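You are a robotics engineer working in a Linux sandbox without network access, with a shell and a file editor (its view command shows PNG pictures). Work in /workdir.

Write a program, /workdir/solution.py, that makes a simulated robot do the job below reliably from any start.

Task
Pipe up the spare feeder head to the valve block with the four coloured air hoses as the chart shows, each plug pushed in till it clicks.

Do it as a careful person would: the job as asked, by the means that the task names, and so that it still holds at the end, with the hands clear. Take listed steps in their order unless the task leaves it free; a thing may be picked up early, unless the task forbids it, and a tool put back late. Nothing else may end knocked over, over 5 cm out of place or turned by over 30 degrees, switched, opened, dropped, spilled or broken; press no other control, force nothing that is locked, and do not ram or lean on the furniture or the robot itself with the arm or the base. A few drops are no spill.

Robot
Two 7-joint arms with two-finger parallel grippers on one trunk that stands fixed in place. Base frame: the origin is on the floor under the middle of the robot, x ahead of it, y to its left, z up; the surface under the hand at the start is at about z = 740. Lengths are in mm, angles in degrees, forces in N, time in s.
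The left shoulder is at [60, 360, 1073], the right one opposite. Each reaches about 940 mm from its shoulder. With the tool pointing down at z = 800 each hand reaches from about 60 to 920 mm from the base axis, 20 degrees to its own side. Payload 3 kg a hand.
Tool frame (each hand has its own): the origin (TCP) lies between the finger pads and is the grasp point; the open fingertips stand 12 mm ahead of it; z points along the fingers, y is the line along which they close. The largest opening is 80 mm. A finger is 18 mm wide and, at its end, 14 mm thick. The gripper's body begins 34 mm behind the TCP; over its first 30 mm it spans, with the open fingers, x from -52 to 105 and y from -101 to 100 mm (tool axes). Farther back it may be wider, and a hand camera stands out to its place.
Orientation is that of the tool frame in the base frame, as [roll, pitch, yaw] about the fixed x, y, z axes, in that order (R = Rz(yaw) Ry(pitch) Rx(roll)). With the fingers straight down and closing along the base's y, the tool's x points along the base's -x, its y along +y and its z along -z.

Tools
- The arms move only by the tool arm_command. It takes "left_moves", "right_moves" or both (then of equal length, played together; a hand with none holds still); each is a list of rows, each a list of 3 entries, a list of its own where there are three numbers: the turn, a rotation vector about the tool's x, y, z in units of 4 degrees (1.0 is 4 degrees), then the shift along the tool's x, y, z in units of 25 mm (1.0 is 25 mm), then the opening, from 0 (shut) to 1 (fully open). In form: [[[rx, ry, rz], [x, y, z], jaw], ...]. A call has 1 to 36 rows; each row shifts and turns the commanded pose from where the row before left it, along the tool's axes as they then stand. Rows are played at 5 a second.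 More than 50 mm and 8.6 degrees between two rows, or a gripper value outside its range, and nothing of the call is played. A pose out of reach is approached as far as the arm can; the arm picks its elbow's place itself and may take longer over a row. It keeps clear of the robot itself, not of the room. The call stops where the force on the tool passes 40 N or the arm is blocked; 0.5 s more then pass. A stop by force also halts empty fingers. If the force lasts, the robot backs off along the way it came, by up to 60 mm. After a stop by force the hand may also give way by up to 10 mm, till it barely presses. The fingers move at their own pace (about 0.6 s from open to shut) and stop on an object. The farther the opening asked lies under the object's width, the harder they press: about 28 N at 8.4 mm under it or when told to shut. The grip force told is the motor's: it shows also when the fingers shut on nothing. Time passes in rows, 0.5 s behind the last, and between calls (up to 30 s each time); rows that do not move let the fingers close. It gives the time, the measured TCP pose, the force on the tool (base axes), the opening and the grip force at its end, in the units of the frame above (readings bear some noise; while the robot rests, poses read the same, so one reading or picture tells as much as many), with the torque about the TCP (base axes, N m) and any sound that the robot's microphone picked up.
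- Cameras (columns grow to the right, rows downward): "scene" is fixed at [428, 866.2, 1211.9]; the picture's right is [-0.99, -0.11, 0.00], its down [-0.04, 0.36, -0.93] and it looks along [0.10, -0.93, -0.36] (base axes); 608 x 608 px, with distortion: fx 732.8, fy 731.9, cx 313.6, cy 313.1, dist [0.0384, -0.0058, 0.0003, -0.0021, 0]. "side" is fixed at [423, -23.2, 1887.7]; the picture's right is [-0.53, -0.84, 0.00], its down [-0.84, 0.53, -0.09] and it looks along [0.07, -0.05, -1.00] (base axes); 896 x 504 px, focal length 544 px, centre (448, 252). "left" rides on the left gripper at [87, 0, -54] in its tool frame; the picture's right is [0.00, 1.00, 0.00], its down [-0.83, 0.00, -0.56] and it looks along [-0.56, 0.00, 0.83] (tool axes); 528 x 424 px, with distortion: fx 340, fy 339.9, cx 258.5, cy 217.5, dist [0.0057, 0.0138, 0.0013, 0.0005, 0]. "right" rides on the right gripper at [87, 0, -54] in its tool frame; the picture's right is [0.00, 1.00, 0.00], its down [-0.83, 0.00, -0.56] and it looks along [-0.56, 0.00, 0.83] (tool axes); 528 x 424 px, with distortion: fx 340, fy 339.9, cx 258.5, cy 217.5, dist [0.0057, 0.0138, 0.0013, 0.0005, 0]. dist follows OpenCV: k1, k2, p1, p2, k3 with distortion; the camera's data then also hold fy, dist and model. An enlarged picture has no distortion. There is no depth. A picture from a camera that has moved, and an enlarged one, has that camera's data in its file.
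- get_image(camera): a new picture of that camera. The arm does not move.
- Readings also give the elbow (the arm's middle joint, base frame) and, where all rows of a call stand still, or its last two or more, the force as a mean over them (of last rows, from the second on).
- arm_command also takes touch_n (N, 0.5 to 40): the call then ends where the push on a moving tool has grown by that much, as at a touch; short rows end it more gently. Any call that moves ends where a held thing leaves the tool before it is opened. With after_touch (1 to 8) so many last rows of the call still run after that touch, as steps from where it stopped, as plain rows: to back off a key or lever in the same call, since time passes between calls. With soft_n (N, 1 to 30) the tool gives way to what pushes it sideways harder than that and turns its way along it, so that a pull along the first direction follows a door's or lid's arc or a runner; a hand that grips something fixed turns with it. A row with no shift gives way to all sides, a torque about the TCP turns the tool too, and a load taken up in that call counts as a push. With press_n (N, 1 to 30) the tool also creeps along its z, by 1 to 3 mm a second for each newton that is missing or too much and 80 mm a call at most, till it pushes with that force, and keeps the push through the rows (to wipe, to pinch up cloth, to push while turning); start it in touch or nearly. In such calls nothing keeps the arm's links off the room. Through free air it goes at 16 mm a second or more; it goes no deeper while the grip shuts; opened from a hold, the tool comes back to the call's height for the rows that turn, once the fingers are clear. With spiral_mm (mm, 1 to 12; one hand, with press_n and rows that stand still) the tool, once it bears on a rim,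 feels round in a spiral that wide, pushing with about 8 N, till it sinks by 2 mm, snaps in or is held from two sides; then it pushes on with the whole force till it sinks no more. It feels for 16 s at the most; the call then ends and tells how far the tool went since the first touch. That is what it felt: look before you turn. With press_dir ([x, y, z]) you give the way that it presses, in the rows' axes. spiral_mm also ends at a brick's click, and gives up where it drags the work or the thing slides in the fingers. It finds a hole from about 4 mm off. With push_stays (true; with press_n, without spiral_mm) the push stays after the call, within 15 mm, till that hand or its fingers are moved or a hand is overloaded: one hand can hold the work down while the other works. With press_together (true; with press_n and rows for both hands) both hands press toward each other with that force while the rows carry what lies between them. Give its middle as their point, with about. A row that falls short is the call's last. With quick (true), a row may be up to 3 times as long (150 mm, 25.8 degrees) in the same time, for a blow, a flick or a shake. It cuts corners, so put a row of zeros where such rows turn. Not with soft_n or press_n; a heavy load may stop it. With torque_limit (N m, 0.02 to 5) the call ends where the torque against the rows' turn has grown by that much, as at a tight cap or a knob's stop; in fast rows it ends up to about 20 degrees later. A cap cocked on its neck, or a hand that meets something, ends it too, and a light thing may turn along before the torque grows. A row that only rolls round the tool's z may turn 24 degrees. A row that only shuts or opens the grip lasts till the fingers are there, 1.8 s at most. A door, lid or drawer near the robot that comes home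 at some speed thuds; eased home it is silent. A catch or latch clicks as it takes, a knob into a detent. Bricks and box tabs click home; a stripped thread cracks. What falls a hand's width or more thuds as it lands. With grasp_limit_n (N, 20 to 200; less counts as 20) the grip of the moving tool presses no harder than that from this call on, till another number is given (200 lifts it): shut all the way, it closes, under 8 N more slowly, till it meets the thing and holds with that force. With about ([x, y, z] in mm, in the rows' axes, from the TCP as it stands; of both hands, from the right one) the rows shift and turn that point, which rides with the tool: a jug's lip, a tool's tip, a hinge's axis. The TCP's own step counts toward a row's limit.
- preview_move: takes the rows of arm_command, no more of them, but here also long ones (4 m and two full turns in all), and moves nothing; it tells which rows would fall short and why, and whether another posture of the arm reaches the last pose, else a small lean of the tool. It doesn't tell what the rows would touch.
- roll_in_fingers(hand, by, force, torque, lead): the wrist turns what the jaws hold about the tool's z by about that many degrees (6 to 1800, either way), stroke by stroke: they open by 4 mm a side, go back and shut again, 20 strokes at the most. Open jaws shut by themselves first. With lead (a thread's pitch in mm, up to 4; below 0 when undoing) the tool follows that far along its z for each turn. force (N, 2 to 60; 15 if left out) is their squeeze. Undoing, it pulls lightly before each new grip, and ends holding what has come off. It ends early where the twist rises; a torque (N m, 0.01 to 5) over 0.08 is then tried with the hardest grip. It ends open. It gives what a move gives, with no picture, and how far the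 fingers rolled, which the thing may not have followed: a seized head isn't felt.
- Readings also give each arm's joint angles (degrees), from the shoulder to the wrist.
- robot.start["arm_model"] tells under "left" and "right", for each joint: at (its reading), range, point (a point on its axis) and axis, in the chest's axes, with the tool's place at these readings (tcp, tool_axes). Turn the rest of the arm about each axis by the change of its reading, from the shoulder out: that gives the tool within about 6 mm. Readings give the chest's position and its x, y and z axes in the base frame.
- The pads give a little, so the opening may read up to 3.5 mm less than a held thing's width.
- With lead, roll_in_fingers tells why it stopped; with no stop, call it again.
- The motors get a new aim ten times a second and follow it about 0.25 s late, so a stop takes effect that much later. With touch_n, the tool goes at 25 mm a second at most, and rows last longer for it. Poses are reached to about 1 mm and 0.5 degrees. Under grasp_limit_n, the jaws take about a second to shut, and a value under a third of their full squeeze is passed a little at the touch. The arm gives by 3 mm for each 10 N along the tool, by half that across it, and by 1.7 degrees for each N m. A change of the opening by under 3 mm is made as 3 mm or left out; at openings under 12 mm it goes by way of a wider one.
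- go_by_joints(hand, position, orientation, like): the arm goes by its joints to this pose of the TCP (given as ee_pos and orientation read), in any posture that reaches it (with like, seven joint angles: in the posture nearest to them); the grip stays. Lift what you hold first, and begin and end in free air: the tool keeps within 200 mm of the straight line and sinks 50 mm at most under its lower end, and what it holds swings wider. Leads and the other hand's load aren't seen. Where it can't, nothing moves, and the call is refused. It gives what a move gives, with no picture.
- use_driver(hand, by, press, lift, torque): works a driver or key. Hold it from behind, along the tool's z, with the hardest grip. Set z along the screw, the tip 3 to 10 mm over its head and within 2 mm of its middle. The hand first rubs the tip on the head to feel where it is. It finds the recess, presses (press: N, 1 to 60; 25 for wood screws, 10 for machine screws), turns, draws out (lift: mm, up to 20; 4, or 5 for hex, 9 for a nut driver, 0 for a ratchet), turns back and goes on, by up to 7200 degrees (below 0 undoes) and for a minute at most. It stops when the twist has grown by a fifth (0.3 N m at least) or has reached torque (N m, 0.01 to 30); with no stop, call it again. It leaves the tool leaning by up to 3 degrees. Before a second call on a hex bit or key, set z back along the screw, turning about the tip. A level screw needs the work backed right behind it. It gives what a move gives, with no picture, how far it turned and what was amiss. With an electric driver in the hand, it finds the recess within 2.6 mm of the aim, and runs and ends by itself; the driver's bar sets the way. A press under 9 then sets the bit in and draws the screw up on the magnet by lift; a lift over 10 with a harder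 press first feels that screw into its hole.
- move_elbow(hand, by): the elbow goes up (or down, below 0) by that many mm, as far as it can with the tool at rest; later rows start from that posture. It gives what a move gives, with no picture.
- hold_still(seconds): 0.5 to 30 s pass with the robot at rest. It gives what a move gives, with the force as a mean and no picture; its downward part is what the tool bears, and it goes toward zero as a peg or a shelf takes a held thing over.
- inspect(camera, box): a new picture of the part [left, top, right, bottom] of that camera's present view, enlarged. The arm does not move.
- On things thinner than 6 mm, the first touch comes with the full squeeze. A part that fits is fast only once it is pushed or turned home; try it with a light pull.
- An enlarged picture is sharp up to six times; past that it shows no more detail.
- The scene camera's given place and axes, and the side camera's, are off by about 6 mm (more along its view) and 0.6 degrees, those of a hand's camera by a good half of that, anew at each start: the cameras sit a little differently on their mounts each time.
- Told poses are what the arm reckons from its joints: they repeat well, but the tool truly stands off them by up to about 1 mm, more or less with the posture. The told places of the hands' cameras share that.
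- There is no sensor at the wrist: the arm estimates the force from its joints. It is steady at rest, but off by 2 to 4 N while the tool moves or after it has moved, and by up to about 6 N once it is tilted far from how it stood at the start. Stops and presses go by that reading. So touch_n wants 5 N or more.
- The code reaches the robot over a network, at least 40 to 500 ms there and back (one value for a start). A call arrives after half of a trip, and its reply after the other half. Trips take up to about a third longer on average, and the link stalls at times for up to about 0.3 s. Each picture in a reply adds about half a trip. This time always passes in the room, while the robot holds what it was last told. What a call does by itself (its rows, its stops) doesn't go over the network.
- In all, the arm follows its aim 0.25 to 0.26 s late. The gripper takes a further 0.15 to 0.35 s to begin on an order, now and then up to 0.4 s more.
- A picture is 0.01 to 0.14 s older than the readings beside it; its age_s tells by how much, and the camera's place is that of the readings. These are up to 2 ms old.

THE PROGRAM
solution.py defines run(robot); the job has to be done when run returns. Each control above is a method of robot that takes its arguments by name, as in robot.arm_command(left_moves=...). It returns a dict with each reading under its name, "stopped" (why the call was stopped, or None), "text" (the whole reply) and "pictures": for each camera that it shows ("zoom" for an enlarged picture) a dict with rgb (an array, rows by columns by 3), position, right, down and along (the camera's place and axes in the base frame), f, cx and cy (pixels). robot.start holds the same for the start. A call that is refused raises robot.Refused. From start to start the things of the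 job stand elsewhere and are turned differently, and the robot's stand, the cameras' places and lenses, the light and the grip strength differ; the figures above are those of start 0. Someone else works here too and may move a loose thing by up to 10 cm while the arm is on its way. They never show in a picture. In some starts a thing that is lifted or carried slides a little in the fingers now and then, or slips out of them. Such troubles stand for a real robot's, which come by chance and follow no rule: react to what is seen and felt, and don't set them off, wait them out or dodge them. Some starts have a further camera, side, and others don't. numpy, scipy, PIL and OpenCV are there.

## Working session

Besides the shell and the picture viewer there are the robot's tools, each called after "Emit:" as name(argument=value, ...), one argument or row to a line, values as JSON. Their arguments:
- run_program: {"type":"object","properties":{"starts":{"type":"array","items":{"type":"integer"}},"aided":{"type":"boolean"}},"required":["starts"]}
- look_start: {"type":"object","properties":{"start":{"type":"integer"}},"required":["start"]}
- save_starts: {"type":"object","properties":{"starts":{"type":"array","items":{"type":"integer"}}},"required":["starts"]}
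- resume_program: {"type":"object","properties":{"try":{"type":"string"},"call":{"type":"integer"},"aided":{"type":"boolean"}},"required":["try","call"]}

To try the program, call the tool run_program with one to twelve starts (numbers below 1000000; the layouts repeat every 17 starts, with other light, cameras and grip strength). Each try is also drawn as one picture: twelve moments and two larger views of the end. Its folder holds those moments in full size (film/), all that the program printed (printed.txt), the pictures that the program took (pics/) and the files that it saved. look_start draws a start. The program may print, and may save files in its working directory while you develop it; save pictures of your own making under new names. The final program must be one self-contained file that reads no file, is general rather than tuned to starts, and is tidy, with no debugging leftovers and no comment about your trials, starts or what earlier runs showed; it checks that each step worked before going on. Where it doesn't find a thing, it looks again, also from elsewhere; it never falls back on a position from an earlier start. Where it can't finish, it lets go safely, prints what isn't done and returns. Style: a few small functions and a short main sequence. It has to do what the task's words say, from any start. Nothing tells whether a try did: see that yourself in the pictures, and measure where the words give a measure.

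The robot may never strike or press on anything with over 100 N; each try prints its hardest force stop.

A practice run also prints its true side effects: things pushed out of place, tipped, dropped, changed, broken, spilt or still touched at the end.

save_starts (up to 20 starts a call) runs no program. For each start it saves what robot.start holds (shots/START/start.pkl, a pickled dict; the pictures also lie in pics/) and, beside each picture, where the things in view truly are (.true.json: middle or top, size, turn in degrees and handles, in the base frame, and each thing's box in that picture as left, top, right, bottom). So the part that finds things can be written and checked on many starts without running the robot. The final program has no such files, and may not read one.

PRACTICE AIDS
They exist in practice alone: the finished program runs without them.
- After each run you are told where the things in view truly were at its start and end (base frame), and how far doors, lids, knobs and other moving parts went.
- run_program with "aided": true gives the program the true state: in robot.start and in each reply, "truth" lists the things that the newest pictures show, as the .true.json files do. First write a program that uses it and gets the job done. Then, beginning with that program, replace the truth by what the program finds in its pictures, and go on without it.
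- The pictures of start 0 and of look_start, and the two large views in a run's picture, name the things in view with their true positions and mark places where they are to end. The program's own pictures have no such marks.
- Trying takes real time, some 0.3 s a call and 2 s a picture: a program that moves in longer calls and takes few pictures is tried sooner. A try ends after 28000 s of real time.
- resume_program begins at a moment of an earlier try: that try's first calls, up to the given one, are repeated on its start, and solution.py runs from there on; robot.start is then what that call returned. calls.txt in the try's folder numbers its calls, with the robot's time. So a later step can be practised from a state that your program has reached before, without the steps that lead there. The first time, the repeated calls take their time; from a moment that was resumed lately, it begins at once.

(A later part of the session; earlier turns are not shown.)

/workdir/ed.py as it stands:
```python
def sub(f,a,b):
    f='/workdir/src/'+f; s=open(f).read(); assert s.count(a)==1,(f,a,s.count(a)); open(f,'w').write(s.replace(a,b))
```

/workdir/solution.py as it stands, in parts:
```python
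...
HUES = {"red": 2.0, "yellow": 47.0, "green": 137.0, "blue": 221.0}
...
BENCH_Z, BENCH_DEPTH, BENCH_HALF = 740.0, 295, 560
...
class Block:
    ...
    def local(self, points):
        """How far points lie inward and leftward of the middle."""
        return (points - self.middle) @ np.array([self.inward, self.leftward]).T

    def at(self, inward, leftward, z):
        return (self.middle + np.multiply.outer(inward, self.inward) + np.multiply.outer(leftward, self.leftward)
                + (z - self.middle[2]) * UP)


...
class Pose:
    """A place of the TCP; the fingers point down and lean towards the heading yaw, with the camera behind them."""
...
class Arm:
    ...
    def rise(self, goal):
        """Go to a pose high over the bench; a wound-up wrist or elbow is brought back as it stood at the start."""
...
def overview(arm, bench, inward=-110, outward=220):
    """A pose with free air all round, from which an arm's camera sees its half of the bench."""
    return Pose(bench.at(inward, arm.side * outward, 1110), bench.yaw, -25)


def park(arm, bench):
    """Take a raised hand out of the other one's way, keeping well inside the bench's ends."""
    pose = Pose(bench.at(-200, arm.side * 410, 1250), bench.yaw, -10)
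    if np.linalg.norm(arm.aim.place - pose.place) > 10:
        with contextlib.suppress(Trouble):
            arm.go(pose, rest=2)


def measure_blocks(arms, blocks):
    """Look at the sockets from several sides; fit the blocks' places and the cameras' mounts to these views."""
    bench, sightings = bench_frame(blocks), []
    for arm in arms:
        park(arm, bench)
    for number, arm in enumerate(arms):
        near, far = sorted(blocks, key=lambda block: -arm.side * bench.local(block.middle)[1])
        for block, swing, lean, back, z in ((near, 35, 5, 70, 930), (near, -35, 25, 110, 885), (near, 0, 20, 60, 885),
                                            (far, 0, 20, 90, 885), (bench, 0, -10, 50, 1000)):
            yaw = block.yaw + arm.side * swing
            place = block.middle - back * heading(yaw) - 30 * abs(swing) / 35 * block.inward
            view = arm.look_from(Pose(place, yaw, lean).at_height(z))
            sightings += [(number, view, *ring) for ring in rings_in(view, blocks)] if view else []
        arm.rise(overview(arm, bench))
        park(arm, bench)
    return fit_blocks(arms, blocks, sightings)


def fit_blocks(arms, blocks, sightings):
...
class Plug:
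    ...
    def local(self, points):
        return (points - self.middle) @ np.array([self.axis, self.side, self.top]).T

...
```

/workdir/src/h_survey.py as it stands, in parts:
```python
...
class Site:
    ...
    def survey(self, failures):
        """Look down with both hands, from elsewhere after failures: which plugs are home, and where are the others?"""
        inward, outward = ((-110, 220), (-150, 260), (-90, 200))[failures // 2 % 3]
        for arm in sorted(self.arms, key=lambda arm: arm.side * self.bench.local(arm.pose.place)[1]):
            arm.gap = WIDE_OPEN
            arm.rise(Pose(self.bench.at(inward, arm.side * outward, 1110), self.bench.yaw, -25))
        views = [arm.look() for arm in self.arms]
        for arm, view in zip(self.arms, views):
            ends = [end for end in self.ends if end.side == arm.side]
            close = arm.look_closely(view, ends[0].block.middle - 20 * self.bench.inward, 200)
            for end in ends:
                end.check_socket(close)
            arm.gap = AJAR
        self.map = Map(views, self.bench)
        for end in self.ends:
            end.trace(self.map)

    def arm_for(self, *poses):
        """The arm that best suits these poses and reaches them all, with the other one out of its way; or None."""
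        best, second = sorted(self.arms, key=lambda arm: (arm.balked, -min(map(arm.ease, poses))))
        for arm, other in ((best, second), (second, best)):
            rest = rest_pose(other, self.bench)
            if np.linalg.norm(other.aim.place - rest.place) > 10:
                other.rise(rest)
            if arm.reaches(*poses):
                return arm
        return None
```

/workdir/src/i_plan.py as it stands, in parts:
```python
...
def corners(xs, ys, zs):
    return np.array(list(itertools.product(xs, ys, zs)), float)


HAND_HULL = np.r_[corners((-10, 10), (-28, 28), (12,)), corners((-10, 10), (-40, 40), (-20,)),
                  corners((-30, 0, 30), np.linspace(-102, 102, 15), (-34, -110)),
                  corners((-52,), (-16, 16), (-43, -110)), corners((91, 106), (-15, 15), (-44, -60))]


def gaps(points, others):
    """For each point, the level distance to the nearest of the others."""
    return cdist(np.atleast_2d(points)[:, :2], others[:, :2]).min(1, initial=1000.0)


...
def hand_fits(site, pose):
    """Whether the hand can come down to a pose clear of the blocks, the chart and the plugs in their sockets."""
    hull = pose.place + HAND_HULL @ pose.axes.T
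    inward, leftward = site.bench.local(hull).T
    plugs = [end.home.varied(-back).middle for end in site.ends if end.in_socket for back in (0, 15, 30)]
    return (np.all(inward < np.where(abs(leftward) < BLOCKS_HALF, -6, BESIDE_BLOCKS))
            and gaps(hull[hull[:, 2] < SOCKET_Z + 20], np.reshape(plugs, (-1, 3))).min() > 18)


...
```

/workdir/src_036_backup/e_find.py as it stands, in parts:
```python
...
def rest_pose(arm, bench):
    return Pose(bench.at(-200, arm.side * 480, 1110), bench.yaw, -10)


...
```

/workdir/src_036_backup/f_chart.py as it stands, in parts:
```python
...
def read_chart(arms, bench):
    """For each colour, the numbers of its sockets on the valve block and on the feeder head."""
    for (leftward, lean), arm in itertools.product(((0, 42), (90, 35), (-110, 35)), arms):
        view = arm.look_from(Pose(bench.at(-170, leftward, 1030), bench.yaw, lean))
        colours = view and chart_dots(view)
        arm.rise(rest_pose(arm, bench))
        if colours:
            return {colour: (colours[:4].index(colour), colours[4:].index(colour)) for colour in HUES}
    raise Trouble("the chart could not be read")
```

```bash
cd /workdir && cat src/j_moves.py src/k_main.py wrap.py sum.sh jm.py clicks.py
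```

```text
# ---------------------------------------------------------------- handling

def let_go(arm, gap=AJAR):
    """Open the fingers and lift the hand clear."""
    arm.set_gap(gap)
    arm.go(arm.aim.shifted(-40 * arm.aim.axes[:, 2]), step=12)
    arm.go(arm.aim.at_height(max(arm.aim.place[2], 910)))


def take(arm, pose, least, most, leeway=3.0):
    """Come down on a thing and grip it, higher up if it arches over the bench; it must read least to most wide."""
    arm.last_grip = pose
    arm.go(pose.shifted(22 * UP), step=25)
    arm.move(pose, step=2, touch_n=10)
    if arm.pose.place[2] > pose.place[2] + leeway:
        raise Trouble("the fingers came down on something")
    arm.set_gap(0.0)
    while arm.opening < 1 and arm.aim.place[2] < BENCH_Z + 35:
        arm.set_gap(AJAR)
        arm.go(arm.aim.shifted(14 * UP))
        arm.set_gap(0.0)
    if not least < arm.opening < most:
        raise Trouble(f"the grip closed at {arm.opening:.1f} mm")


def viewpoints(plug):
    return Pose(plug.middle + 130 * UP, plug.yaw, 5), plug.grip().shifted(55 * UP)


def look_at_plug(arm, guess):
    """Measure a plug from two sides on the way down to it."""
    views = []
    for pose in viewpoints(guess):
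        arm.go(pose, rest=2)
        views.append(arm.look_closely(arm.look(), guess.middle, 80))
    plug, misfit = fit_plug(guess, views, np.array([10, 10, 4, 20, 8]))
    LOG('   lying', guess.local(plug.middle), round(plug.yaw - guess.yaw), round(plug.pitch, 1), round(misfit, 2)); TRUTH(plug)
    if misfit > 0.8 or abs(plug.pitch) > 20 or np.linalg.norm(plug.middle - guess.middle) > 25:
        raise Trouble(f"the {plug.colour} plug does not lie as it seemed to")
    if plug.middle[2] < BENCH_Z + SLEEVE_RADIUS + 1.5 and abs(plug.pitch) < 4:
        return Plug(plug.colour, [*plug.middle[:2], BENCH_Z + SLEEVE_RADIUS], plug.yaw)
    return plug


def holds(site, end):
    """Where a loose end can be held, best first: the hand's pose, and the plug as it lies or seems to."""
    beyond, found = pinned(site, end), []
    if end.plug and not beyond:
        found.append((end.plug.grip(), end.plug))
    plug = end.plug or Plug(end.colour, end.line[8], yaw_of(end.line[5] - end.line[40]))
    for run in range(max(beyond + 30, 48), len(end.line) - 50, 8):
        way = yaw_of(end.line[run - 8] - end.line[run + 8])
        pose = Pose(end.line[run], site.bench.yaw + wrap(2 * (way - site.bench.yaw)) / 2, 0)
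        if fingers_fit(site, end.colour, pose):
            found.append((pose.at_height(BENCH_Z + 13), plug))
    return [hold for hold in found if grip_fits(site, hold[0])]


def drop_pose(site, end, grip, plug, place):
    """The hand's pose that lays a plug at a place and turns it towards the sockets; a dangling one is swung aboard."""
    if end.dangles:
        inward, leftward, turn = -170, site.bench.local(grip.place)[1] + 100 * end.side, -115 * end.side
    else:
        askew = wrap(plug.yaw - site.bench.yaw)
        turn = -askew / 2 if grip.lean else np.clip(np.clip(askew, -50, 50) - askew, -45, 45)
        offset = Rotation.from_euler("z", turn, degrees=True).apply(grip.place - plug.middle)
        inward, leftward = site.bench.local(place + offset)
    return Pose(site.bench.at(max(inward, 15 - BENCH_DEPTH), leftward, grip.place[2] + 2), grip.yaw + turn, grip.lean)


def plan_shift(site, end, spans):
    """An arm, and its poses for taking hold of a loose end and for laying it down at a free place."""
    choices = holds(site, end)
    choices = choices[2 * end.misses % max(len(choices), 1):][:15:2]
    for (grip, plug), place in itertools.product(choices, free_places(site, end, spans)[:40:10]):
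        drop = drop_pose(site, end, grip, plug, place)
        approach = viewpoints(plug) if grip.lean else [grip.at_height(900)]
        arm = hand_fits(site, drop) and site.arm_for(*approach, grip, drop, drop.at_height(900))
        if arm:
            end.laid_at = np.vstack([end.laid_at, place])
            return arm, grip, drop
    raise Trouble(f"there is no room to take hold of the {end.colour} hose")


def shift(site, end, spans):
    """Lay a loose end at a free place, holding it by its plug or else by the hose behind that."""
    arm, grip, drop = plan_shift(site, end, spans)
    LOG('SHIFT', end.colour, end.side, arm.hand, 'lean', round(grip.lean), site.bench.local(grip.place), round(grip.yaw - site.bench.yaw), '->', site.bench.local(drop.place), round(drop.yaw - site.bench.yaw))
    if grip.lean:
        take(arm, look_at_plug(arm, end.plug).grip(), 11.5, 16.0, leeway=5.5)
    else:
        arm.go(grip.at_height(900))
        take(arm, grip, 1.0, 11.0)
    lift = (140 if end.dangles else 25) * UP
    arm.move(arm.aim.shifted(25 * UP), drop.shifted(lift), step=5, touch_n=10)
    arm.move(arm.aim.at_height(drop.place[2]), step=5, touch_n=10)
    let_go(arm)


def aim_held_plug(arm, home, tilt):
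    """Look how the plug sits in the fingers; the hand's pose that puts it home, were it tilted by so much more."""
    guess = Plug(home.colour, arm.pose.place, arm.pose.yaw, arm.pose.lean - GRIP_LEAN).varied(GRIP_BACK, up=-GRIP_UP)
    plug = fit_held_plug(guess, arm.look_closely(arm.look(), guess.middle, 50))
    TRUTH(guess)
    if plug is None:
        raise Trouble(f"the {home.colour} plug has slid in the fingers")
    plug = plug.varied(-SLEEVE_HALF, pitch=tilt).varied(SLEEVE_HALF)
    along, _, up = plug.local(arm.pose.place)
    return Pose(home.varied(along, up=up).middle, home.yaw, arm.pose.lean - plug.pitch)


def click_in(arm, end, goal):
    """Feel the pin into its socket and push till it clicks; False if it has not found the socket."""
    def short():
        return (goal.place - arm.pose.place) @ home.axis

    home, idle, end.offered = end.home, arm.force, True
    arm.move(rest=5, press_n=30, spiral_mm=4, press_dir=(home.axis @ arm.aim.axes).tolist())
    LOG('   spiral', arm.clicked, home.local(arm.pose.place) - home.local(goal.place), (arm.force - idle) @ np.array([home.axis, home.side, home.top]).T)
    arm.aim, clicked, pushed_on = arm.pose, arm.clicked, arm.clicked
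    for angle in range(0, 1800, 110):
        if pushed_on or short() > PIN_LENGTH - 5:
            break
        force = arm.force - idle
        push, wobble = -force @ home.axis, heading(angle)[:2] @ np.array([home.side, home.top])
        ease = (force + push * home.axis + 2 * wobble * (push > 25)) / 8
        arm.move(arm.aim.shifted(np.clip((33 - push) / 4, -1, 2.5) * home.axis + ease), rest=2)
        pushed_on, clicked = clicked, clicked or arm.clicked
        LOG('   push', arm.clicked, home.local(arm.pose.place) - home.local(goal.place), (arm.force - idle) @ np.array([home.axis, home.side, home.top]).T)
    arm.move(arm.pose, step=3)
    end.clicked = clicked
    return clicked or short() <= PIN_LENGTH - 5


def route(site, end):
    """Poses from above a lying plug to above the front of its socket; the first plug of a hose goes well round."""
    lift, over = end.plug.grip().at_height(CARRY_Z), end.home.varied(-PIN_LENGTH - 5).grip().at_height(CARRY_Z)
    inward, leftward = site.bench.local(lift.place)
    back = -100 if end.mate.in_socket else -145
    clear = Pose(site.bench.at(min(inward, back), leftward, CARRY_Z), lift.yaw, lift.lean)
    return [lift, clear, Pose(site.bench.at(back, end.leftward, CARRY_Z), over.yaw, over.lean), over]


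def way_back(path, place):
    """The poses of a path that a hand at this place has passed, last first."""
    places = np.array([pose.place for pose in path])
    away = np.linalg.norm(places - place, axis=1)
    return path[np.argmin(away[:-1] + away[1:] - np.linalg.norm(np.diff(places, axis=0), axis=1))::-1]


def insert(arm, end, over):
    """Put the plug that is held above the front of its socket into it."""
    for tilt in (0, -7, 7):
        arm.go(over.at_height(LOOK_Z), step=8, rest=2)
        goal = aim_held_plug(arm, end.home, tilt)
        front = goal.shifted(-(PIN_LENGTH + 4) * end.home.axis)
        arm.go(front, step=8, rest=2)
        if click_in(arm, end, goal):
            return
        arm.go(front, step=8)
    raise Trouble(f"the {end.colour} plug did not go in")


def connect(site, end, arm):
    """Pick up a lying plug and click it into its socket; lay it down again if that fails."""
    LOG('CONNECT', end.colour, end.side, arm.hand, site.bench.local(end.plug.middle), round(end.plug.yaw - site.bench.yaw))
    end.plug = look_at_plug(arm, end.plug)
    path = route(site, end)
    take(arm, end.plug.grip(), 11.5, 16.0)
    try:
        arm.go(*path, step=20)
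        insert(arm, end, path[-1])
    except Trouble:
        if arm.opening > 3:
            arm.go(*way_back([arm.last_grip.shifted(6 * UP)] + path, arm.pose.place), step=15)
        raise
    let_go(arm)


def push_home(site, end):
    """Take hold of a plug that stands proud of its socket, or was not heard to click, and push it on."""
    LOG('PUSH HOME', end.colour, end.side)
    grip = end.plug.grip()
    arm = site.arm_for(grip.at_height(900), grip)
    if arm is None:
        raise Trouble(f"the {end.colour} plug is out of reach")
    arm.go(grip.at_height(900))
    take(arm, grip, 11.5, 16.0)
    click_in(arm, end, end.home.grip())
    end.pushes += 1
    let_go(arm)

# ---------------------------------------------------------------- the job

def next_end(site):
    """The end to work on: that of a hose already begun, else of the nearest one with nothing in its way.

    Of its two ends, one that lies under piped hoses comes first, else the one that leads on the way to the sockets.
    """
    def order(end):
        inward, leftward = site.bench.local(end.line.mean(0))
        outward = end.side * ((end.leftward + end.mate.leftward) / 2 - leftward)
        return (end.tries // 10, not end.in_socket, not end.mate.in_socket, bool(in_the_way(site, end)),
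                round(np.hypot(inward, leftward)), not pinned(site, end), -outward)

    seen = [end for end in site.left_to_do() if end.line is not None]
    if not seen:
        raise Trouble("a hose is not in sight")
    return min(seen, key=order)


def arm_to_connect(site, end):
    """The arm that can pick up an end's plug as it lies and bring it to its socket, or None."""
    if end.plug is None or (pinned(site, end) and end.misses < 3):
        return None
    grip, home = end.plug.grip(), end.home.grip()
    if grip_fits(site, grip) and fingers_fit(site, end.colour, grip):
        return site.arm_for(*viewpoints(end.plug), grip, *route(site, end), home, home.shifted(40 * UP))
    return None


def next_step(site, end, cleared):
    """The end to be handled next for getting this end's plug home, and the step that handles it."""
    spans = [other for other in site.ends if other.colour in piped(site)]
    for other in [] if end.in_socket else in_the_way(site, end):
        if cleared[other, end.colour] < 2:
            cleared[other, end.colour] += 1
            return other, lambda: shift(site, other, spans + [end])
    end.tries += 1
    if end.in_socket:
        return end, lambda: push_home(site, end)
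    arm = end.misses % 3 < 2 and arm_to_connect(site, end)
    return end, lambda: connect(site, end, arm) if arm else shift(site, end, spans)


def recover(arm):
    """Let go and lift the hand clear; a hose that has caught on a finger is shed where the hand last came down."""
    with contextlib.suppress(Trouble):
        if arm.pose.place[2] < 880 and not arm.snagged:
            let_go(arm)
    with contextlib.suppress(Trouble):
        if arm.snagged and arm.last_grip:
            arm.move(arm.last_grip.at_height(CARRY_Z), arm.last_grip.shifted(20 * UP), step=12)
            let_go(arm, WIDE_OPEN)


def pipe_up(site):
    """Survey the bench and take one step, again and again, until all plugs are seen to be home."""
    cleared, failures = collections.Counter(), 0
    for rounds_left in range(ROUNDS, -1, -1):
        end = None
        try:
            site.survey(failures); SNAP(site)
            if not (site.left_to_do() and rounds_left):
                return
            end, step = next_step(site, next_end(site), cleared)
            step()
            end.misses = failures = 0
            for arm in site.arms:
                arm.balked = False
        except Trouble as trouble:
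            LOG('TROUBLE', trouble)
            for arm in site.arms:
                recover(arm)
            failures += 1
            if failures == FAILURES_IN_A_ROW:
                print("Giving up:", trouble)
                return
            if end:
                end.misses += 1


def run(robot):
    arms = [Arm(robot, hand) for hand in HANDS]
    try:
        blocks = measure_blocks(arms, find_blocks(arms))
        site = Site(arms, blocks, read_chart(arms, bench_frame(blocks)))
    except Trouble as trouble:
        print("No hose is piped:", trouble)
        return
    pipe_up(site)
    missing = ", ".join(end.name for end in site.left_to_do())
    print(f"Not clicked in: {missing}." if missing else "All eight plugs are clicked in.")

# ======== development wrapper
import pickle, time as _time
np.set_printoptions(precision=1,suppress=True,linewidth=200)
_LOG=open('log.txt','w',buffering=1)
def LOG(*a): print(*a,file=_LOG)
class _Spy:
    def __init__(s,r): s.r=r; s.start=r.start; s.Refused=r.Refused; s.n=0; s.last=r.start
    def __getattr__(s,name):
        f=getattr(s.r,name)
        def call(**k):
            s.n+=1
            try: r=f(**k)
            except s.r.Refused as e: LOG('#',s.n,name,'REFUSED',e); raise
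            s.last=r
            h='left' if 'left_moves' in k or k.get('hand')=='left' else 'right'
            extra=[l for l in r['text'].splitlines() if not l.startswith(('time','left_','right_','chest','left joints','right joints','truth'))]
            if name in('get_image','inspect'): LOG('#',s.n,name,k['camera'])
            elif name=='preview_move':
                if 'short' in r['text']: LOG('#',s.n,name,h,r['text'][:260].replace('\n',' '))
            else: LOG('#',s.n,r['time'],h[0],len(k.get(h+'_moves',[])),{a:b for a,b in k.items() if 'moves' not in a and a!='press_dir'} or '',r[h+'_ee_pos'],r[h+'_orientation'],'F',r[h+'_contact_force'],'o',r[h+'_opening'],'J',np.round(r[h+'_joint angles']).astype(int).tolist(),extra or '')
            return r
        return call
_run=run
def run(robot):
    global SPY
    SPY=_Spy(robot); _run(SPY)
def TRUTH(plug):
    T=[t for t in SPY.last.get('truth') or [] if t['name']==plug.colour+' hose plug']
    if T:
        t=min(T,key=lambda t:np.linalg.norm(t['centre']-plug.middle))
        LOG('      truth-est',plug.local(np.array(t['centre'])),'yaw',round(wrap(t['yaw']+90-plug.yaw)),'tilt',t['tilt'])
def SNAP(site,n=[0]):
    if not n[0]: pickle.dump(dict(blocks=[(b.middle,b.yaw) for b in [e.block for e in site.ends[:2]]],mounts=[a.mount for a in site.arms],gains=[a.gains for a in site.arms]),open('cal.pkl','wb'))
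    im=np.zeros(site.map.places.shape,np.uint8)
    for c,b in dict(red=(0,0,255),yellow=(0,255,255),green=(0,255,0),blue=(255,140,0)).items(): im[site.map.masks[c]]=b
    im=im[::-1,::-1].copy()
    def px(p): i,l=site.bench.local(p); return int(round(BENCH_HALF-1-l)),int(round(BESIDE_BLOCKS-1-i))
    for b in [e.block for e in site.ends[:2]]: cv2.line(im,px(b.at(4,100,790)),px(b.at(4,-100,790)),(130,130,130),6)
    for e in site.ends:
        if e.in_socket: cv2.circle(im,px(e.home.middle+30*e.home.axis),7,(255,255,255) if e.done else (255,0,255),-1)
        elif e.plug: cv2.arrowedLine(im,px(e.plug.middle),px(e.plug.middle+28*e.plug.axis),(255,255,255),2)
    cv2.imwrite(f'map{n[0]:02d}.png',im); LOG('SURVEY',n[0],'done',sum(e.done for e in site.ends)); n[0]+=1
#!/bin/bash
for d in runs/$1_*; do echo ${d#runs/} $(grep -c SURVEY $d/log.txt) "$(grep ^TROUBLE $d/log.txt | grep -v INJ| cut -c9-70 | sort | uniq -c | tr -s '\n ' '; ')"; done
import sys
from kin import *
np.set_printoptions(precision=0,suppress=True,linewidth=200)
# all logged joint moves
out=[]
for f in glob.glob('runs/'+sys.argv[1]+'*/log.txt'):
    last={}
    for l in open(f):
        m=re.match(r'# (\d+) [\d.]+ (l|r) (\d+) (\{.*\})? ?(\[[-\d., ]+\]) (\[[-\d., ]+\]) F .*J (\[[-\d, ]+\])',l)
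        if m:
            h=m.group(2); q=np.radians(eval(m.group(7)))
            if m.group(4) and 'like' in m.group(4):
                ps=np.array([KS[h].fk(last[h]+t*(q-last[h]))[0] for t in np.linspace(0,1,11)])
                d=ps-np.linspace(ps[0],ps[-1],11); i=np.linalg.norm(d,axis=1).argmax()
                out.append((np.linalg.norm(d[i]),f[5:-8],m.group(1),h,ps[-1],d[i],np.degrees(last[h]),'stopped' in l))
            last[h]=q
out.sort(key=lambda o:-o[0]); print(len(out),np.percentile([o[0] for o in out],[10,50,75,90,100]))
for o in out[:14]: print(*o[1:])
import sys,glob,re,collections
gaps=collections.defaultdict(list)
for pat in sys.argv[1:]:
  for f in sorted(glob.glob(f'runs/{pat}_*/log.txt')):
    L=open(f).read().splitlines(); cur=None; cam=None
    for l in L:
        if l.startswith(('CONNECT','PUSH HOME')):
            w=l.replace('PUSH HOME','PUSH').split(); cur=dict(c=w[1],side=int(w[2]),click=False,sp=0,push=0,kind=w[0])
        elif cur and l.startswith('   spiral'): cur['sp']+=1; cur['click']|='True' in l
        elif cur and l.startswith('   push'): cur['push']+=1; cur['click']|='True' in l
        elif 'inspect' in l: cam=1 if 'left' in l else -1
        elif cur and cur['sp'] and l.startswith('   socket '+cur['c']) and cam==cur['side']:
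            g=float(l.split()[2]); gaps[cur['click']].append(g)
            if not cur['click'] or g>0.9 or cur['sp']>1 or cur['push']>6: print(f[5:-8],cur,l)
            cur=None
for k,v in gaps.items(): print(k,len(v),sorted(collections.Counter(v).items()))
```

```bash
cd /workdir && cat > lint.py <<'EOF'
import ast,builtins,sys,re
src=open('solution.py').read(); tree=ast.parse(src)
defined=set(dir(builtins)); used=set(); top=set(); attrs_set=set(); attrs_used=set(); methods=set()
for n in ast.walk(tree):
    if isinstance(n,(ast.FunctionDef,ast.ClassDef)): defined.add(n.name)
    elif isinstance(n,ast.Name):
        (used if isinstance(n.ctx,ast.Load) else defined).add(n.id)
    elif isinstance(n,ast.arg): defined.add(n.arg)
    elif isinstance(n,(ast.Import,ast.ImportFrom)):
        for a in n.names: defined.add((a.asname or a.name).split('.')[0])
    elif isinstance(n,ast.ExceptHandler) and n.name: defined.add(n.name)
    elif isinstance(n,ast.Attribute): (attrs_used if isinstance(n.ctx,ast.Load) else attrs_set).add(n.attr)
print('undefined',used-defined)
print('unused',{d for d in defined-set(dir(builtins))-used-attrs_used if d not in('_','run','__init__')})
print('unused attrs',attrs_set-attrs_used)
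print('long',[i+1 for i,l in enumerate(src.splitlines()) if len(l)>120],'lines',len(src.splitlines()))
EOF
python3 - <<'EOF'
from ed import sub
sub('f_chart.py','''        arm.rise(rest_pose(arm, bench))
        if colours:
            return {colour: (colours[:4].index(colour), colours[4:].index(colour)) for colour in HUES}
''','''        arm.rise(overview(arm, bench))
        if colours:
            return {colour: (colours[:4].index(colour), colours[4:].index(colour)) for colour in HUES}
        park(arm, bench)
''')
sub('h_survey.py','arm.rise(Pose(self.bench.at(inward, arm.side * outward, 1110), self.bench.yaw, -25))','arm.rise(overview(arm, self.bench, inward, outward))')
sub('h_survey.py','''            rest = rest_pose(other, self.bench)
            if np.linalg.norm(other.aim.place - rest.place) > 10:
                other.rise(rest)
''','''            park(other, self.bench)
''')
sub('i_plan.py','''    """Whether the hand can come down to a pose clear of the blocks, the chart and the plugs in their sockets."""
    hull = pose.place + HAND_HULL @ pose.axes.T
''','''    """Whether the hand can come down to a pose within the bench's ends, clear of blocks, chart and seated plugs."""
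    hull, wrist = pose.place + HAND_HULL @ pose.axes.T, pose.place - WRIST_BACK * pose.axes[:, 2]
''')
sub('i_plan.py','''            and gaps(hull[hull''','''            and max(abs(leftward).max(), abs(site.bench.local(wrist)[1]) + WRIST_RADIUS) < BENCH_HALF
            and gaps(hull[hull''')
sub('i_plan.py','''corners((91, 106), (-15, 15), (-44, -60))]
''','''corners((91, 106), (-15, 15), (-44, -60))]
WRIST_BACK, WRIST_RADIUS = 280.0, 75.0
''')
EOF
python3 mk.py && python3 lint.py && python3 mk.py wrap.py && python3 lint.py
```

```text
undefined set()
unused set()
unused attrs set()
long [] lines 1050
undefined set()
unused {'__getattr__', '_time'}
unused attrs set()
long [810, 861, 892, 902, 939, 1074, 1078, 1089, 1091] lines 1100
```

Emit:
run_program(
  starts=[517,510,511,512,513,516,518,522,523,524,525,526],
)

```text
start 517: the program ran to its end; ended at 604 s after 402 calls; force stops 0; side effects: none; picture: runs/054_start517/film.png
truly, at the start (base frame, mm): red air hose middle [360.0, -181.0, 743.0]; red hose plug middle [454.0, -106.0, 747.0], turned -73.0 degrees; red hose plug middle [480.0, -192.0, 747.0], turned -73.0 degrees; blue air hose middle [516.0, 210.0, 743.0]; blue hose plug middle [608.0, 287.0, 747.0], turned -72.0 degrees; blue hose plug middle [637.0, 202.0, 747.0], turned -72.0 degrees; yellow air hose middle [400.0, 11.0, 743.0]; yellow hose plug middle [514.0, 50.0, 747.0], turned -93.0 degrees; yellow hose plug middle [510.0, -39.0, 747.0], turned -93.0 degrees; green air hose middle [390.0, -371.0, 743.0]; green hose plug middle [504.0, -333.0, 747.0], turned -93.0 degrees; green hose plug middle [499.0, -422.0, 747.0], turned -93.0 degrees; hose chart middle [807.0, -167.0, 913.0], turned -94.0 degrees
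truly, at the end (base frame, mm): red air hose middle [465.0, -74.0, 772.0]; red hose plug middle [550.0, 72.0, 790.0], turned -91.0 degrees; red hose plug middle [542.0, -225.0, 790.0], turned -92.0 degrees; blue air hose middle [444.0, -75.0, 772.0]; blue hose plug middle [549.0, 26.0, 790.0], turned -92.0 degrees; blue hose plug middle [544.0, -179.0, 790.0], turned -92.0 degrees; yellow air hose middle [461.0, -167.0, 777.0]; yellow hose plug middle [548.0, -20.0, 790.0], turned -91.0 degrees; yellow hose plug middle [540.0, -317.0, 790.0], turned -92.0 degrees; green air hose middle [443.0, -165.0, 766.0]; green hose plug middle [547.0, -66.0, 790.0], turned -91.0 degrees; green hose plug middle [541.0, -271.0, 790.0], turned -92.0 degrees
All eight plugs are clicked in.

start 510: the program ran to its end; ended at 478 s after 337 calls; force stops 0; side effects: none; picture: runs/054_start510/film.png
truly, at the start (base frame, mm): red air hose middle [479.0, -89.0, 743.0]; red hose plug middle [600.0, -83.0, 747.0], turned -109.0 degrees; red hose plug middle [570.0, -168.0, 747.0], turned -109.0 degrees; blue air hose middle [529.0, 296.0, 743.0]; blue hose plug middle [636.0, 241.0, 747.0], turned -139.0 degrees; blue hose plug middle [567.0, 182.0, 747.0], turned -139.0 degrees; yellow air hose middle [460.0, 48.0, 743.0]; yellow hose plug middle [579.0, 62.0, 747.0], turned -105.0 degrees; yellow hose plug middle [556.0, -25.0, 747.0], turned -105.0 degrees; green air hose middle [392.0, -397.0, 743.0]; green hose plug middle [495.0, -333.0, 747.0], turned -80.0 degrees; green hose plug middle [510.0, -422.0, 747.0], turned -80.0 degrees; hose chart middle [866.0, -222.0, 913.0], turned -117.0 degrees
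truly, at the end (base frame, mm): red air hose middle [584.0, 5.0, 773.0]; red hose plug middle [694.0, 134.0, 790.0], turned -101.0 degrees; red hose plug middle [633.0, -157.0, 790.0], turned -102.0 degrees; blue air hose middle [564.0, 9.0, 770.0]; blue hose plug middle [684.0, 90.0, 790.0], turned -102.0 degrees; blue hose plug middle [642.0, -112.0, 790.0], turned -102.0 degrees; yellow air hose middle [564.0, -85.0, 775.0]; yellow hose plug middle [675.0, 44.0, 790.0], turned -100.0 degrees; yellow hose plug middle [614.0, -247.0, 790.0], turned -102.0 degrees; green air hose middle [544.0, -80.0, 773.0]; green hose plug middle [665.0, 0.0, 790.0], turned -102.0 degrees; green hose plug middle [624.0, -202.0, 790.0], turned -102.0 degrees; hose chart middle [866.0, -222.0, 913.0], turned -117.0 degrees
All eight plugs are clicked in.

start 511: the program ran to its end; ended at 711 s after 380 calls; force stops 0; side effects: none; picture: runs/054_start511/film.png
truly, at the start (base frame, mm): red air hose middle [378.0, -35.0, 743.0]; red hose plug middle [497.0, -47.0, 747.0], turned -118.0 degrees; red hose plug middle [455.0, -127.0, 747.0], turned -118.0 degrees; blue air hose middle [288.0, 437.0, 743.0]; blue hose plug middle [408.0, 424.0, 747.0], turned -118.0 degrees; blue hose plug middle [366.0, 345.0, 747.0], turned -118.0 degrees; yellow air hose middle [305.0, 257.0, 743.0]; yellow hose plug middle [425.0, 250.0, 747.0], turned -115.0 degrees; yellow hose plug middle [387.0, 168.0, 747.0], turned -115.0 degrees; green air hose middle [382.0, -312.0, 743.0]; green hose plug middle [451.0, -214.0, 747.0], turned -57.0 degrees; green hose plug middle [500.0, -289.0, 747.0], turned -57.0 degrees; hose chart middle [802.0, 13.0, 913.0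], turned -97.0 degrees
truly, at the end (base frame, mm): red air hose middle [474.0, 138.0, 776.0]; red hose plug middle [549.0, 290.0, 790.0], turned -87.0 degrees; red hose plug middle [562.0, -7.0, 790.0], turned -88.0 degrees; blue air hose middle [456.0, 136.0, 765.0]; blue hose plug middle [551.0, 244.0, 790.0], turned -87.0 degrees; blue hose plug middle [560.0, 39.0, 790.0], turned -88.0 degrees; yellow air hose middle [477.0, 46.0, 776.0]; yellow hose plug middle [553.0, 198.0, 790.0], turned -87.0 degrees; yellow hose plug middle [566.0, -99.0, 790.0], turned -88.0 degrees; green air hose middle [457.0, 46.0, 775.0]; green hose plug middle [555.0, 152.0, 790.0], turned -87.0 degrees; green hose plug middle [564.0, -53.0, 790.0], turned -88.0 degrees; hose chart middle [802.0, 13.0, 913.0], turned -97.0 degrees
All eight plugs are clicked in.

start 512: the program ran to its end; ended at 520 s after 372 calls; force stops 0; side effects: none; picture: runs/054_start512/film.png
truly, at the start (base frame, mm): red air hose middle [479.0, 153.0, 743.0]; red hose plug middle [595.0, 184.0, 747.0], turned -98.0 degrees; red hose plug middle [585.0, 95.0, 747.0], turned -97.0 degrees; blue air hose middle [448.0, 527.0, 743.0]; blue hose plug middle [569.0, 527.0, 747.0], turned -112.0 degrees; blue hose plug middle [535.0, 444.0, 747.0], turned -112.0 degrees; yellow air hose middle [367.0, 209.0, 744.0]; yellow hose plug middle [474.0, 280.0, 747.0], turned -75.0 degrees; yellow hose plug middle [483.0, 171.0, 748.0], turned -85.0 degrees; green air hose middle [542.0, -97.0, 743.0]; green hose plug middle [659.0, -72.0, 747.0], turned -100.0 degrees; green hose plug middle [644.0, -161.0, 747.0], turned -100.0 degrees; hose chart middle [869.0, 212.0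, 913.0], turned -83.0 degrees
truly, at the end (base frame, mm): red air hose middle [538.0, 188.0, 771.0]; red hose plug middle [587.0, 350.0, 790.0], turned -78.0 degrees; red hose plug middle [646.0, 58.0, 790.0], turned -79.0 degrees; blue air hose middle [516.0, 182.0, 770.0]; blue hose plug middle [596.0, 305.0, 789.0], turned -79.0 degrees; blue hose plug middle [637.0, 103.0, 790.0], turned -79.0 degrees; yellow air hose middle [555.0, 98.0, 773.0]; yellow hose plug middle [605.0, 260.0, 790.0], turned -78.0 degrees; yellow hose plug middle [664.0, -32.0, 790.0], turned -79.0 degrees; green air hose middle [534.0, 95.0, 769.0]; green hose plug middle [614.0, 215.0, 790.0], turned -78.0 degrees; green hose plug middle [655.0, 13.0, 790.0], turned -79.0 degrees
All eight plugs are clicked in.

start 513: the program ran to its end; ended at 638 s after 347 calls; force stops 0; side effects: none; picture: runs/054_start513/film.png
truly, at the start (base frame, mm): red air hose middle [475.0, -28.0, 743.0]; red hose plug middle [595.0, -27.0, 747.0], turned -111.0 degrees; red hose plug middle [562.0, -110.0, 747.0], turned -111.0 degrees; blue air hose middle [313.0, 415.0, 741.0]; blue hose plug middle [433.0, 413.0, 747.0], turned -112.0 degrees; blue hose plug middle [399.0, 331.0, 747.0], turned -112.0 degrees; yellow air hose middle [486.0, 221.0, 743.0]; yellow hose plug middle [568.0, 309.0, 747.0], turned -65.0 degrees; yellow hose plug middle [606.0, 228.0, 747.0], turned -65.0 degrees; green air hose middle [584.0, -181.0, 743.0]; green hose plug middle [698.0, -145.0, 747.0], turned -94.0 degrees; green hose plug middle [692.0, -234.0, 747.0], turned -94.0 degrees; hose chart middle [910.0, 37.0, 913.0], turned -94.0 degrees
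truly, at the end (base frame, mm): red air hose middle [559.0, 147.0, 773.0]; red hose plug middle [619.0, 306.0, 790.0], turned -81.0 degrees; red hose plug middle [661.0, 12.0, 790.0], turned -83.0 degrees; blue air hose middle [540.0, 143.0, 771.0]; blue hose plug middle [626.0, 261.0, 790.0], turned -82.0 degrees; blue hose plug middle [655.0, 57.0, 790.0], turned -82.0 degrees; yellow air hose middle [574.0, 56.0, 771.0]; yellow hose plug middle [632.0, 215.0, 790.0], turned -81.0 degrees; yellow hose plug middle [674.0, -80.0, 790.0], turned -82.0 degrees; green air hose middle [553.0, 53.0, 768.0]; green hose plug middle [639.0, 170.0, 790.0], turned -82.0 degrees; green hose plug middle [668.0, -34.0, 790.0], turned -81.0 degrees; hose chart middle [910.0, 37.0, 913.0], turned -94.0 degrees
All eight plugs are clicked in.

start 516: the program ran to its end; ended at 531 s after 334 calls; force stops 0; side effects: none; picture: runs/054_start516/film.png
truly, at the start (base frame, mm): red air hose middle [365.0, -186.0, 743.0]; red hose plug middle [464.0, -117.0, 747.0], turned -77.0 degrees; red hose plug middle [484.0, -205.0, 747.0], turned -77.0 degrees; blue air hose middle [350.0, 428.0, 743.0]; blue hose plug middle [470.0, 416.0, 747.0], turned -117.0 degrees; blue hose plug middle [429.0, 337.0, 747.0], turned -117.0 degrees; yellow air hose middle [288.0, 150.0, 743.0]; yellow hose plug middle [404.0, 182.0, 747.0], turned -96.0 degrees; yellow hose plug middle [395.0, 93.0, 747.0], turned -96.0 degrees; green air hose middle [343.0, -309.0, 743.0]; green hose plug middle [462.0, -292.0, 747.0], turned -103.0 degrees; green hose plug middle [441.0, -379.0, 747.0], turned -103.0 degrees; hose chart middle [814.0, -71.0, 913.0], turned -92.0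 degrees
truly, at the end (base frame, mm): red air hose middle [443.0, 69.0, 774.0]; red hose plug middle [523.0, 219.0, 790.0], turned -88.0 degrees; red hose plug middle [527.0, -78.0, 790.0], turned -91.0 degrees; blue air hose middle [423.0, 68.0, 772.0]; blue hose plug middle [524.0, 173.0, 790.0], turned -89.0 degrees; blue hose plug middle [526.0, -33.0, 790.0], turned -89.0 degrees; yellow air hose middle [446.0, -23.0, 772.0]; yellow hose plug middle [524.0, 127.0, 790.0], turned -89.0 degrees; yellow hose plug middle [528.0, -171.0, 790.0], turned -90.0 degrees; green air hose middle [424.0, -22.0, 769.0]; green hose plug middle [525.0, 81.0, 790.0], turned -89.0 degrees; green hose plug middle [527.0, -125.0, 790.0], turned -89.0 degrees
All eight plugs are clicked in.

start 518: the program ran to its end; ended at 542 s after 313 calls; force stops 0; side effects: none; picture: runs/054_start518/film.png
truly, at the start (base frame, mm): red air hose middle [398.0, -357.0, 743.0]; red hose plug middle [504.0, -302.0, 747.0], turned -83.0 degrees; red hose plug middle [515.0, -391.0, 747.0], turned -83.0 degrees; blue air hose middle [383.0, 120.0, 741.0]; blue hose plug middle [499.0, 152.0, 747.0], turned -96.0 degrees; blue hose plug middle [489.0, 63.0, 747.0], turned -96.0 degrees; yellow air hose middle [495.0, -86.0, 743.0]; yellow hose plug middle [616.0, -81.0, 747.0], turned -109.0 degrees; yellow hose plug middle [586.0, -166.0, 747.0], turned -109.0 degrees; green air hose middle [321.0, -483.0, 743.0]; green hose plug middle [422.0, -418.0, 747.0], turned -79.0 degrees; green hose plug middle [439.0, -506.0, 747.0], turned -79.0 degrees; hose chart middle [793.0, -217.0, 913.0], turned -102.0 degrees
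truly, at the end (base frame, mm): red air hose middle [543.0, -128.0, 773.0]; red hose plug middle [657.0, -2.0, 790.0], turned -102.0 degrees; red hose plug middle [588.0, -292.0, 790.0], turned -104.0 degrees; blue air hose middle [523.0, -125.0, 770.0]; blue hose plug middle [646.0, -47.0, 790.0], turned -103.0 degrees; blue hose plug middle [599.0, -247.0, 790.0], turned -104.0 degrees; yellow air hose middle [523.0, -218.0, 772.0]; yellow hose plug middle [636.0, -91.0, 790.0], turned -103.0 degrees; yellow hose plug middle [567.0, -381.0, 790.0], turned -104.0 degrees; green air hose middle [502.0, -212.0, 772.0]; green hose plug middle [625.0, -136.0, 790.0], turned -103.0 degrees; green hose plug middle [578.0, -336.0, 790.0], turned -103.0 degrees; hose chart middle [793.0, -217.0, 913.0], turned -102.0 degrees
All eight plugs are clicked in.

start 522: the program ran to its end; ended at 516 s after 320 calls; force stops 0; side effects: none; picture: runs/054_start522/film.png
truly, at the start (base frame, mm): red air hose middle [502.0, -175.0, 743.0]; red hose plug middle [571.0, -76.0, 747.0], turned -57.0 degrees; red hose plug middle [620.0, -152.0, 747.0], turned -57.0 degrees; blue air hose middle [362.0, 334.0, 743.0]; blue hose plug middle [474.0, 378.0, 747.0], turned -90.0 degrees; blue hose plug middle [474.0, 288.0, 747.0], turned -90.0 degrees; yellow air hose middle [480.0, 146.0, 743.0]; yellow hose plug middle [587.0, 203.0, 747.0], turned -83.0 degrees; yellow hose plug middle [597.0, 114.0, 747.0], turned -83.0 degrees; green air hose middle [594.0, -385.0, 743.0]; green hose plug middle [648.0, -278.0, 747.0], turned -49.0 degrees; green hose plug middle [707.0, -345.0, 747.0], turned -49.0 degrees; hose chart middle [885.0, -2.0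, 913.0], turned -67.0 degrees
truly, at the end (base frame, mm): red air hose middle [575.0, 56.0, 774.0]; red hose plug middle [618.0, 220.0, 790.0], turned -75.0 degrees; red hose plug middle [690.0, -68.0, 790.0], turned -76.0 degrees; blue air hose middle [555.0, 50.0, 772.0]; blue hose plug middle [629.0, 176.0, 790.0], turned -76.0 degrees; blue hose plug middle [679.0, -24.0, 790.0], turned -76.0 degrees; yellow air hose middle [598.0, -33.0, 772.0]; yellow hose plug middle [640.0, 131.0, 790.0], turned -75.0 degrees; yellow hose plug middle [712.0, -158.0, 790.0], turned -76.0 degrees; green air hose middle [577.0, -38.0, 769.0]; green hose plug middle [651.0, 87.0, 790.0], turned -76.0 degrees; green hose plug middle [701.0, -113.0, 790.0], turned -76.0 degrees; hose chart middle [885.0, -2.0, 913.0], turned -67.0 degrees
All eight plugs are clicked in.

start 523: the program ran to its end; ended at 464 s after 341 calls; force stops 0; side effects: none; picture: runs/054_start523/film.png
truly, at the start (base frame, mm): red air hose middle [642.0, -79.0, 743.0]; red hose plug middle [744.0, -14.0, 747.0], turned -79.0 degrees; red hose plug middle [760.0, -102.0, 747.0], turned -79.0 degrees; blue air hose middle [432.0, 360.0, 743.0]; blue hose plug middle [553.0, 358.0, 747.0], turned -113.0 degrees; blue hose plug middle [518.0, 275.0, 747.0], turned -113.0 degrees; yellow air hose middle [520.0, 7.0, 743.0]; yellow hose plug middle [604.0, 94.0, 747.0], turned -66.0 degrees; yellow hose plug middle [641.0, 12.0, 747.0], turned -66.0 degrees; green air hose middle [587.0, -229.0, 743.0]; green hose plug middle [706.0, -212.0, 747.0], turned -104.0 degrees; green hose plug middle [685.0, -299.0, 747.0], turned -104.0 degrees
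truly, at the end (base frame, mm): red air hose middle [673.0, 47.0, 772.0]; red hose plug middle [725.0, 208.0, 790.0], turned -78.0 degrees; red hose plug middle [780.0, -84.0, 790.0], turned -80.0 degrees; blue air hose middle [652.0, 41.0, 772.0]; blue hose plug middle [733.0, 163.0, 790.0], turned -79.0 degrees; blue hose plug middle [771.0, -39.0, 790.0], turned -80.0 degrees; yellow air hose middle [688.0, -44.0, 774.0]; yellow hose plug middle [742.0, 118.0, 790.0], turned -78.0 degrees; yellow hose plug middle [797.0, -174.0, 790.0], turned -81.0 degrees; green air hose middle [669.0, -46.0, 771.0]; green hose plug middle [750.0, 73.0, 790.0], turned -79.0 degrees; green hose plug middle [788.0, -130.0, 790.0], turned -80.0 degrees
All eight plugs are clicked in.

start 524: the program ran to its end; ended at 562 s after 365 calls; force stops 0; side effects: none; picture: runs/054_start524/film.png
truly, at the start (base frame, mm): red air hose middle [395.0, 2.0, 743.0]; red hose plug middle [481.0, 86.0, 747.0], turned -68.0 degrees; red hose plug middle [515.0, 3.0, 747.0], turned -68.0 degrees; blue air hose middle [448.0, 289.0, 743.0]; blue hose plug middle [495.0, 400.0, 747.0], turned -45.0 degrees; blue hose plug middle [559.0, 337.0, 747.0], turned -45.0 degrees; yellow air hose middle [385.0, 153.0, 744.0]; yellow hose plug middle [445.0, 257.0, 748.0], turned -52.0 degrees; yellow hose plug middle [501.0, 187.0, 747.0], turned -51.0 degrees; green air hose middle [393.0, -233.0, 743.0]; green hose plug middle [478.0, -147.0, 747.0], turned -66.0 degrees; green hose plug middle [514.0, -230.0, 747.0], turned -66.0 degrees; hose chart middle [777.0, 49.0, 913.0], turned -84.0 degrees
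truly, at the end (base frame, mm): red air hose middle [491.0, 132.0, 771.0]; red hose plug middle [557.0, 288.0, 790.0], turned -84.0 degrees; red hose plug middle [584.0, -9.0, 790.0], turned -85.0 degrees; blue air hose middle [470.0, 130.0, 766.0]; blue hose plug middle [561.0, 242.0, 790.0], turned -85.0 degrees; blue hose plug middle [580.0, 37.0, 790.0], turned -85.0 degrees; yellow air hose middle [497.0, 40.0, 776.0]; yellow hose plug middle [565.0, 196.0, 790.0], turned -84.0 degrees; yellow hose plug middle [592.0, -100.0, 790.0], turned -85.0 degrees; green air hose middle [476.0, 40.0, 774.0]; green hose plug middle [569.0, 151.0, 790.0], turned -85.0 degrees; green hose plug middle [588.0, -54.0, 790.0], turned -85.0 degrees; hose chart middle [777.0, 49.0, 913.0], turned -84.0 degrees
All eight plugs are clicked in.

start 525: the program ran to its end; ended at 470 s after 332 calls; force stops 0; side effects: none; picture: runs/054_start525/film.png
truly, at the start (base frame, mm): red air hose middle [473.0, -77.0, 743.0]; red hose plug middle [593.0, -63.0, 747.0], turned -105.0 degrees; red hose plug middle [570.0, -149.0, 747.0], turned -105.0 degrees; blue air hose middle [467.0, 279.0, 743.0]; blue hose plug middle [553.0, 364.0, 747.0], turned -67.0 degrees; blue hose plug middle [587.0, 281.0, 747.0], turned -67.0 degrees; yellow air hose middle [354.0, -9.0, 740.0]; yellow hose plug middle [457.0, 55.0, 747.0], turned -79.0 degrees; yellow hose plug middle [471.0, -34.0, 748.0], turned -80.0 degrees; green air hose middle [629.0, -305.0, 743.0]; green hose plug middle [750.0, -296.0, 747.0], turned -108.0 degrees; green hose plug middle [722.0, -382.0, 747.0], turned -108.0 degrees; hose chart middle [903.0, 119.0, 913.0], turned -79.0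 degrees
truly, at the end (base frame, mm): red air hose middle [562.0, 58.0, 772.0]; red hose plug middle [607.0, 221.0, 790.0], turned -76.0 degrees; red hose plug middle [674.0, -68.0, 790.0], turned -77.0 degrees; blue air hose middle [542.0, 53.0, 769.0]; blue hose plug middle [617.0, 177.0, 790.0], turned -77.0 degrees; blue hose plug middle [664.0, -24.0, 790.0], turned -77.0 degrees; yellow air hose middle [582.0, -31.0, 774.0]; yellow hose plug middle [628.0, 132.0, 790.0], turned -76.0 degrees; yellow hose plug middle [695.0, -158.0, 790.0], turned -78.0 degrees; green air hose middle [562.0, -36.0, 772.0]; green hose plug middle [638.0, 87.0, 790.0], turned -77.0 degrees; green hose plug middle [685.0, -113.0, 790.0], turned -77.0 degrees
All eight plugs are clicked in.

start 526: the program ran to its end; ended at 464 s after 333 calls; force stops 0; side effects: none; picture: runs/054_start526/film.png
truly, at the start (base frame, mm): red air hose middle [540.0, 20.0, 743.0]; red hose plug middle [660.0, 8.0, 747.0], turned -118.0 degrees; red hose plug middle [618.0, -72.0, 747.0], turned -118.0 degrees; blue air hose middle [601.0, 272.0, 743.0]; blue hose plug middle [672.0, 369.0, 747.0], turned -58.0 degrees; blue hose plug middle [719.0, 292.0, 747.0], turned -58.0 degrees; yellow air hose middle [410.0, 52.0, 744.0]; yellow hose plug middle [489.0, 142.0, 747.0], turned -63.0 degrees; yellow hose plug middle [531.0, 61.0, 748.0], turned -64.0 degrees; green air hose middle [419.0, -296.0, 743.0]; green hose plug middle [504.0, -211.0, 747.0], turned -67.0 degrees; green hose plug middle [539.0, -294.0, 747.0], turned -67.0 degrees
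truly, at the end (base frame, mm): red air hose middle [582.0, 72.0, 773.0]; red hose plug middle [675.0, 214.0, 790.0], turned -93.0 degrees; red hose plug middle [652.0, -83.0, 790.0], turned -96.0 degrees; blue air hose middle [562.0, 72.0, 770.0]; blue hose plug middle [671.0, 168.0, 790.0], turned -94.0 degrees; blue hose plug middle [656.0, -37.0, 790.0], turned -95.0 degrees; yellow air hose middle [575.0, -20.0, 774.0]; yellow hose plug middle [668.0, 122.0, 790.0], turned -94.0 degrees; yellow hose plug middle [645.0, -175.0, 790.0], turned -95.0 degrees; green air hose middle [554.0, -18.0, 772.0]; green hose plug middle [664.0, 76.0, 790.0], turned -94.0 degrees; green hose plug middle [648.0, -129.0, 790.0], turned -94.0 degrees; hose chart middle [870.0, -116.0, 913.0], turned -91.0 degrees
All eight plugs are clicked in.
```

```bash
cd /workdir && ./sum.sh 054; python3 clicks.py 054; python3 jm.py 054; grep -h stopped runs/054_*/log.txt | grep -v touch | cut -c1-260 | head -20
```

```text
054_start510 12 
054_start511 14 
054_start512 13 
054_start513 12 
054_start516 11 
054_start517 15 
054_start518 10  1 the right hand did not arrive (out of reach);
054_start522 11 
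054_start523 12 
054_start524 13 
054_start525 12 
054_start526 12 
054_start512 {'c': 'blue', 'side': 1, 'click': True, 'sp': 2, 'push': 6, 'kind': 'CONNECT'}    socket blue -0.2 1.0
054_start516 {'c': 'red', 'side': 1, 'click': True, 'sp': 1, 'push': 7, 'kind': 'CONNECT'}    socket red -1.0 1.0
True 96 [(-1.4, 4), (-1.2, 10), (-1.0, 17), (-0.8, 14), (-0.6, 22), (-0.4, 15), (-0.2, 9), (0.0, 1), (0.4, 4)]
31 [  2.  37.  95. 114. 213.]
054_start518 276 r [ 465. -381. 1113.] [167. 114.  69.] [ 58.  22. -24. 112. 135. -30. -92.] False
054_start524 26 l [ 456.  307. 1113.] [  62.   83. -141.] [ 118.   36. -109.  157.  -60.  -20.   89.] False
054_start516 185 r [ 426. -200. 1109.] [ -20.    6. -135.] [-80.  38. 114. 123. -17.  95.  46.] False
054_start517 42 r [ 437. -343. 1108.] [  -9.  -11. -113.] [ 119.   28. -125.  126.   17.   97.  -15.] False
054_start516 25 l [ 423.  243. 1111.] [  -6.   10. -112.] [ 128.   30. -124.  125.   23.   98.   -6.] False
054_start516 272 l [ 423.  244. 1111.] [  -5.    7. -108.] [ 136.   26. -129.  126.   20.   97.   -2.] False
054_start518 42 r [ 465. -374. 1113.] [  -7.   -8. -102.] [ 102.   29. -116.  121.   21.   98.  -13.] False
054_start517 303 l [ 453.  106. 1109.] [  5.  24. -92.] [ 111.   41. -101.  109.   40.  107.   -2.] False
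054_start516 44 r [ 423. -193. 1109.] [ -0.  -9. -95.] [ 136.   23. -123.  122.   22.   97.    4.] False
054_start518 307 r [ 465. -381. 1113.] [ -1.   4. -88.] [-132.   17.  132.  122.   -5.   93.   18.] False
054_start512 322 l [ 483.  360. 1105.] [ -1.   4. -70.] [ 110.   18. -118.  118.   15.   96.   -3.] False
054_start512 366 l [ 484.  360. 1112.] [  1.  -3. -62.] [-126.   12.  128.  118.   -3.   93.   17.] False
054_start516 214 r [ 426. -200. 1109.] [-12.  -1.  50.] [-55. -32.  64. 122.  27. 100.  -4.] False
054_start516 149 r [ 425. -196. 1109.] [-6. -7. 39.] [ 93. -31. -63. 124. -12.  93.  40.] False
```

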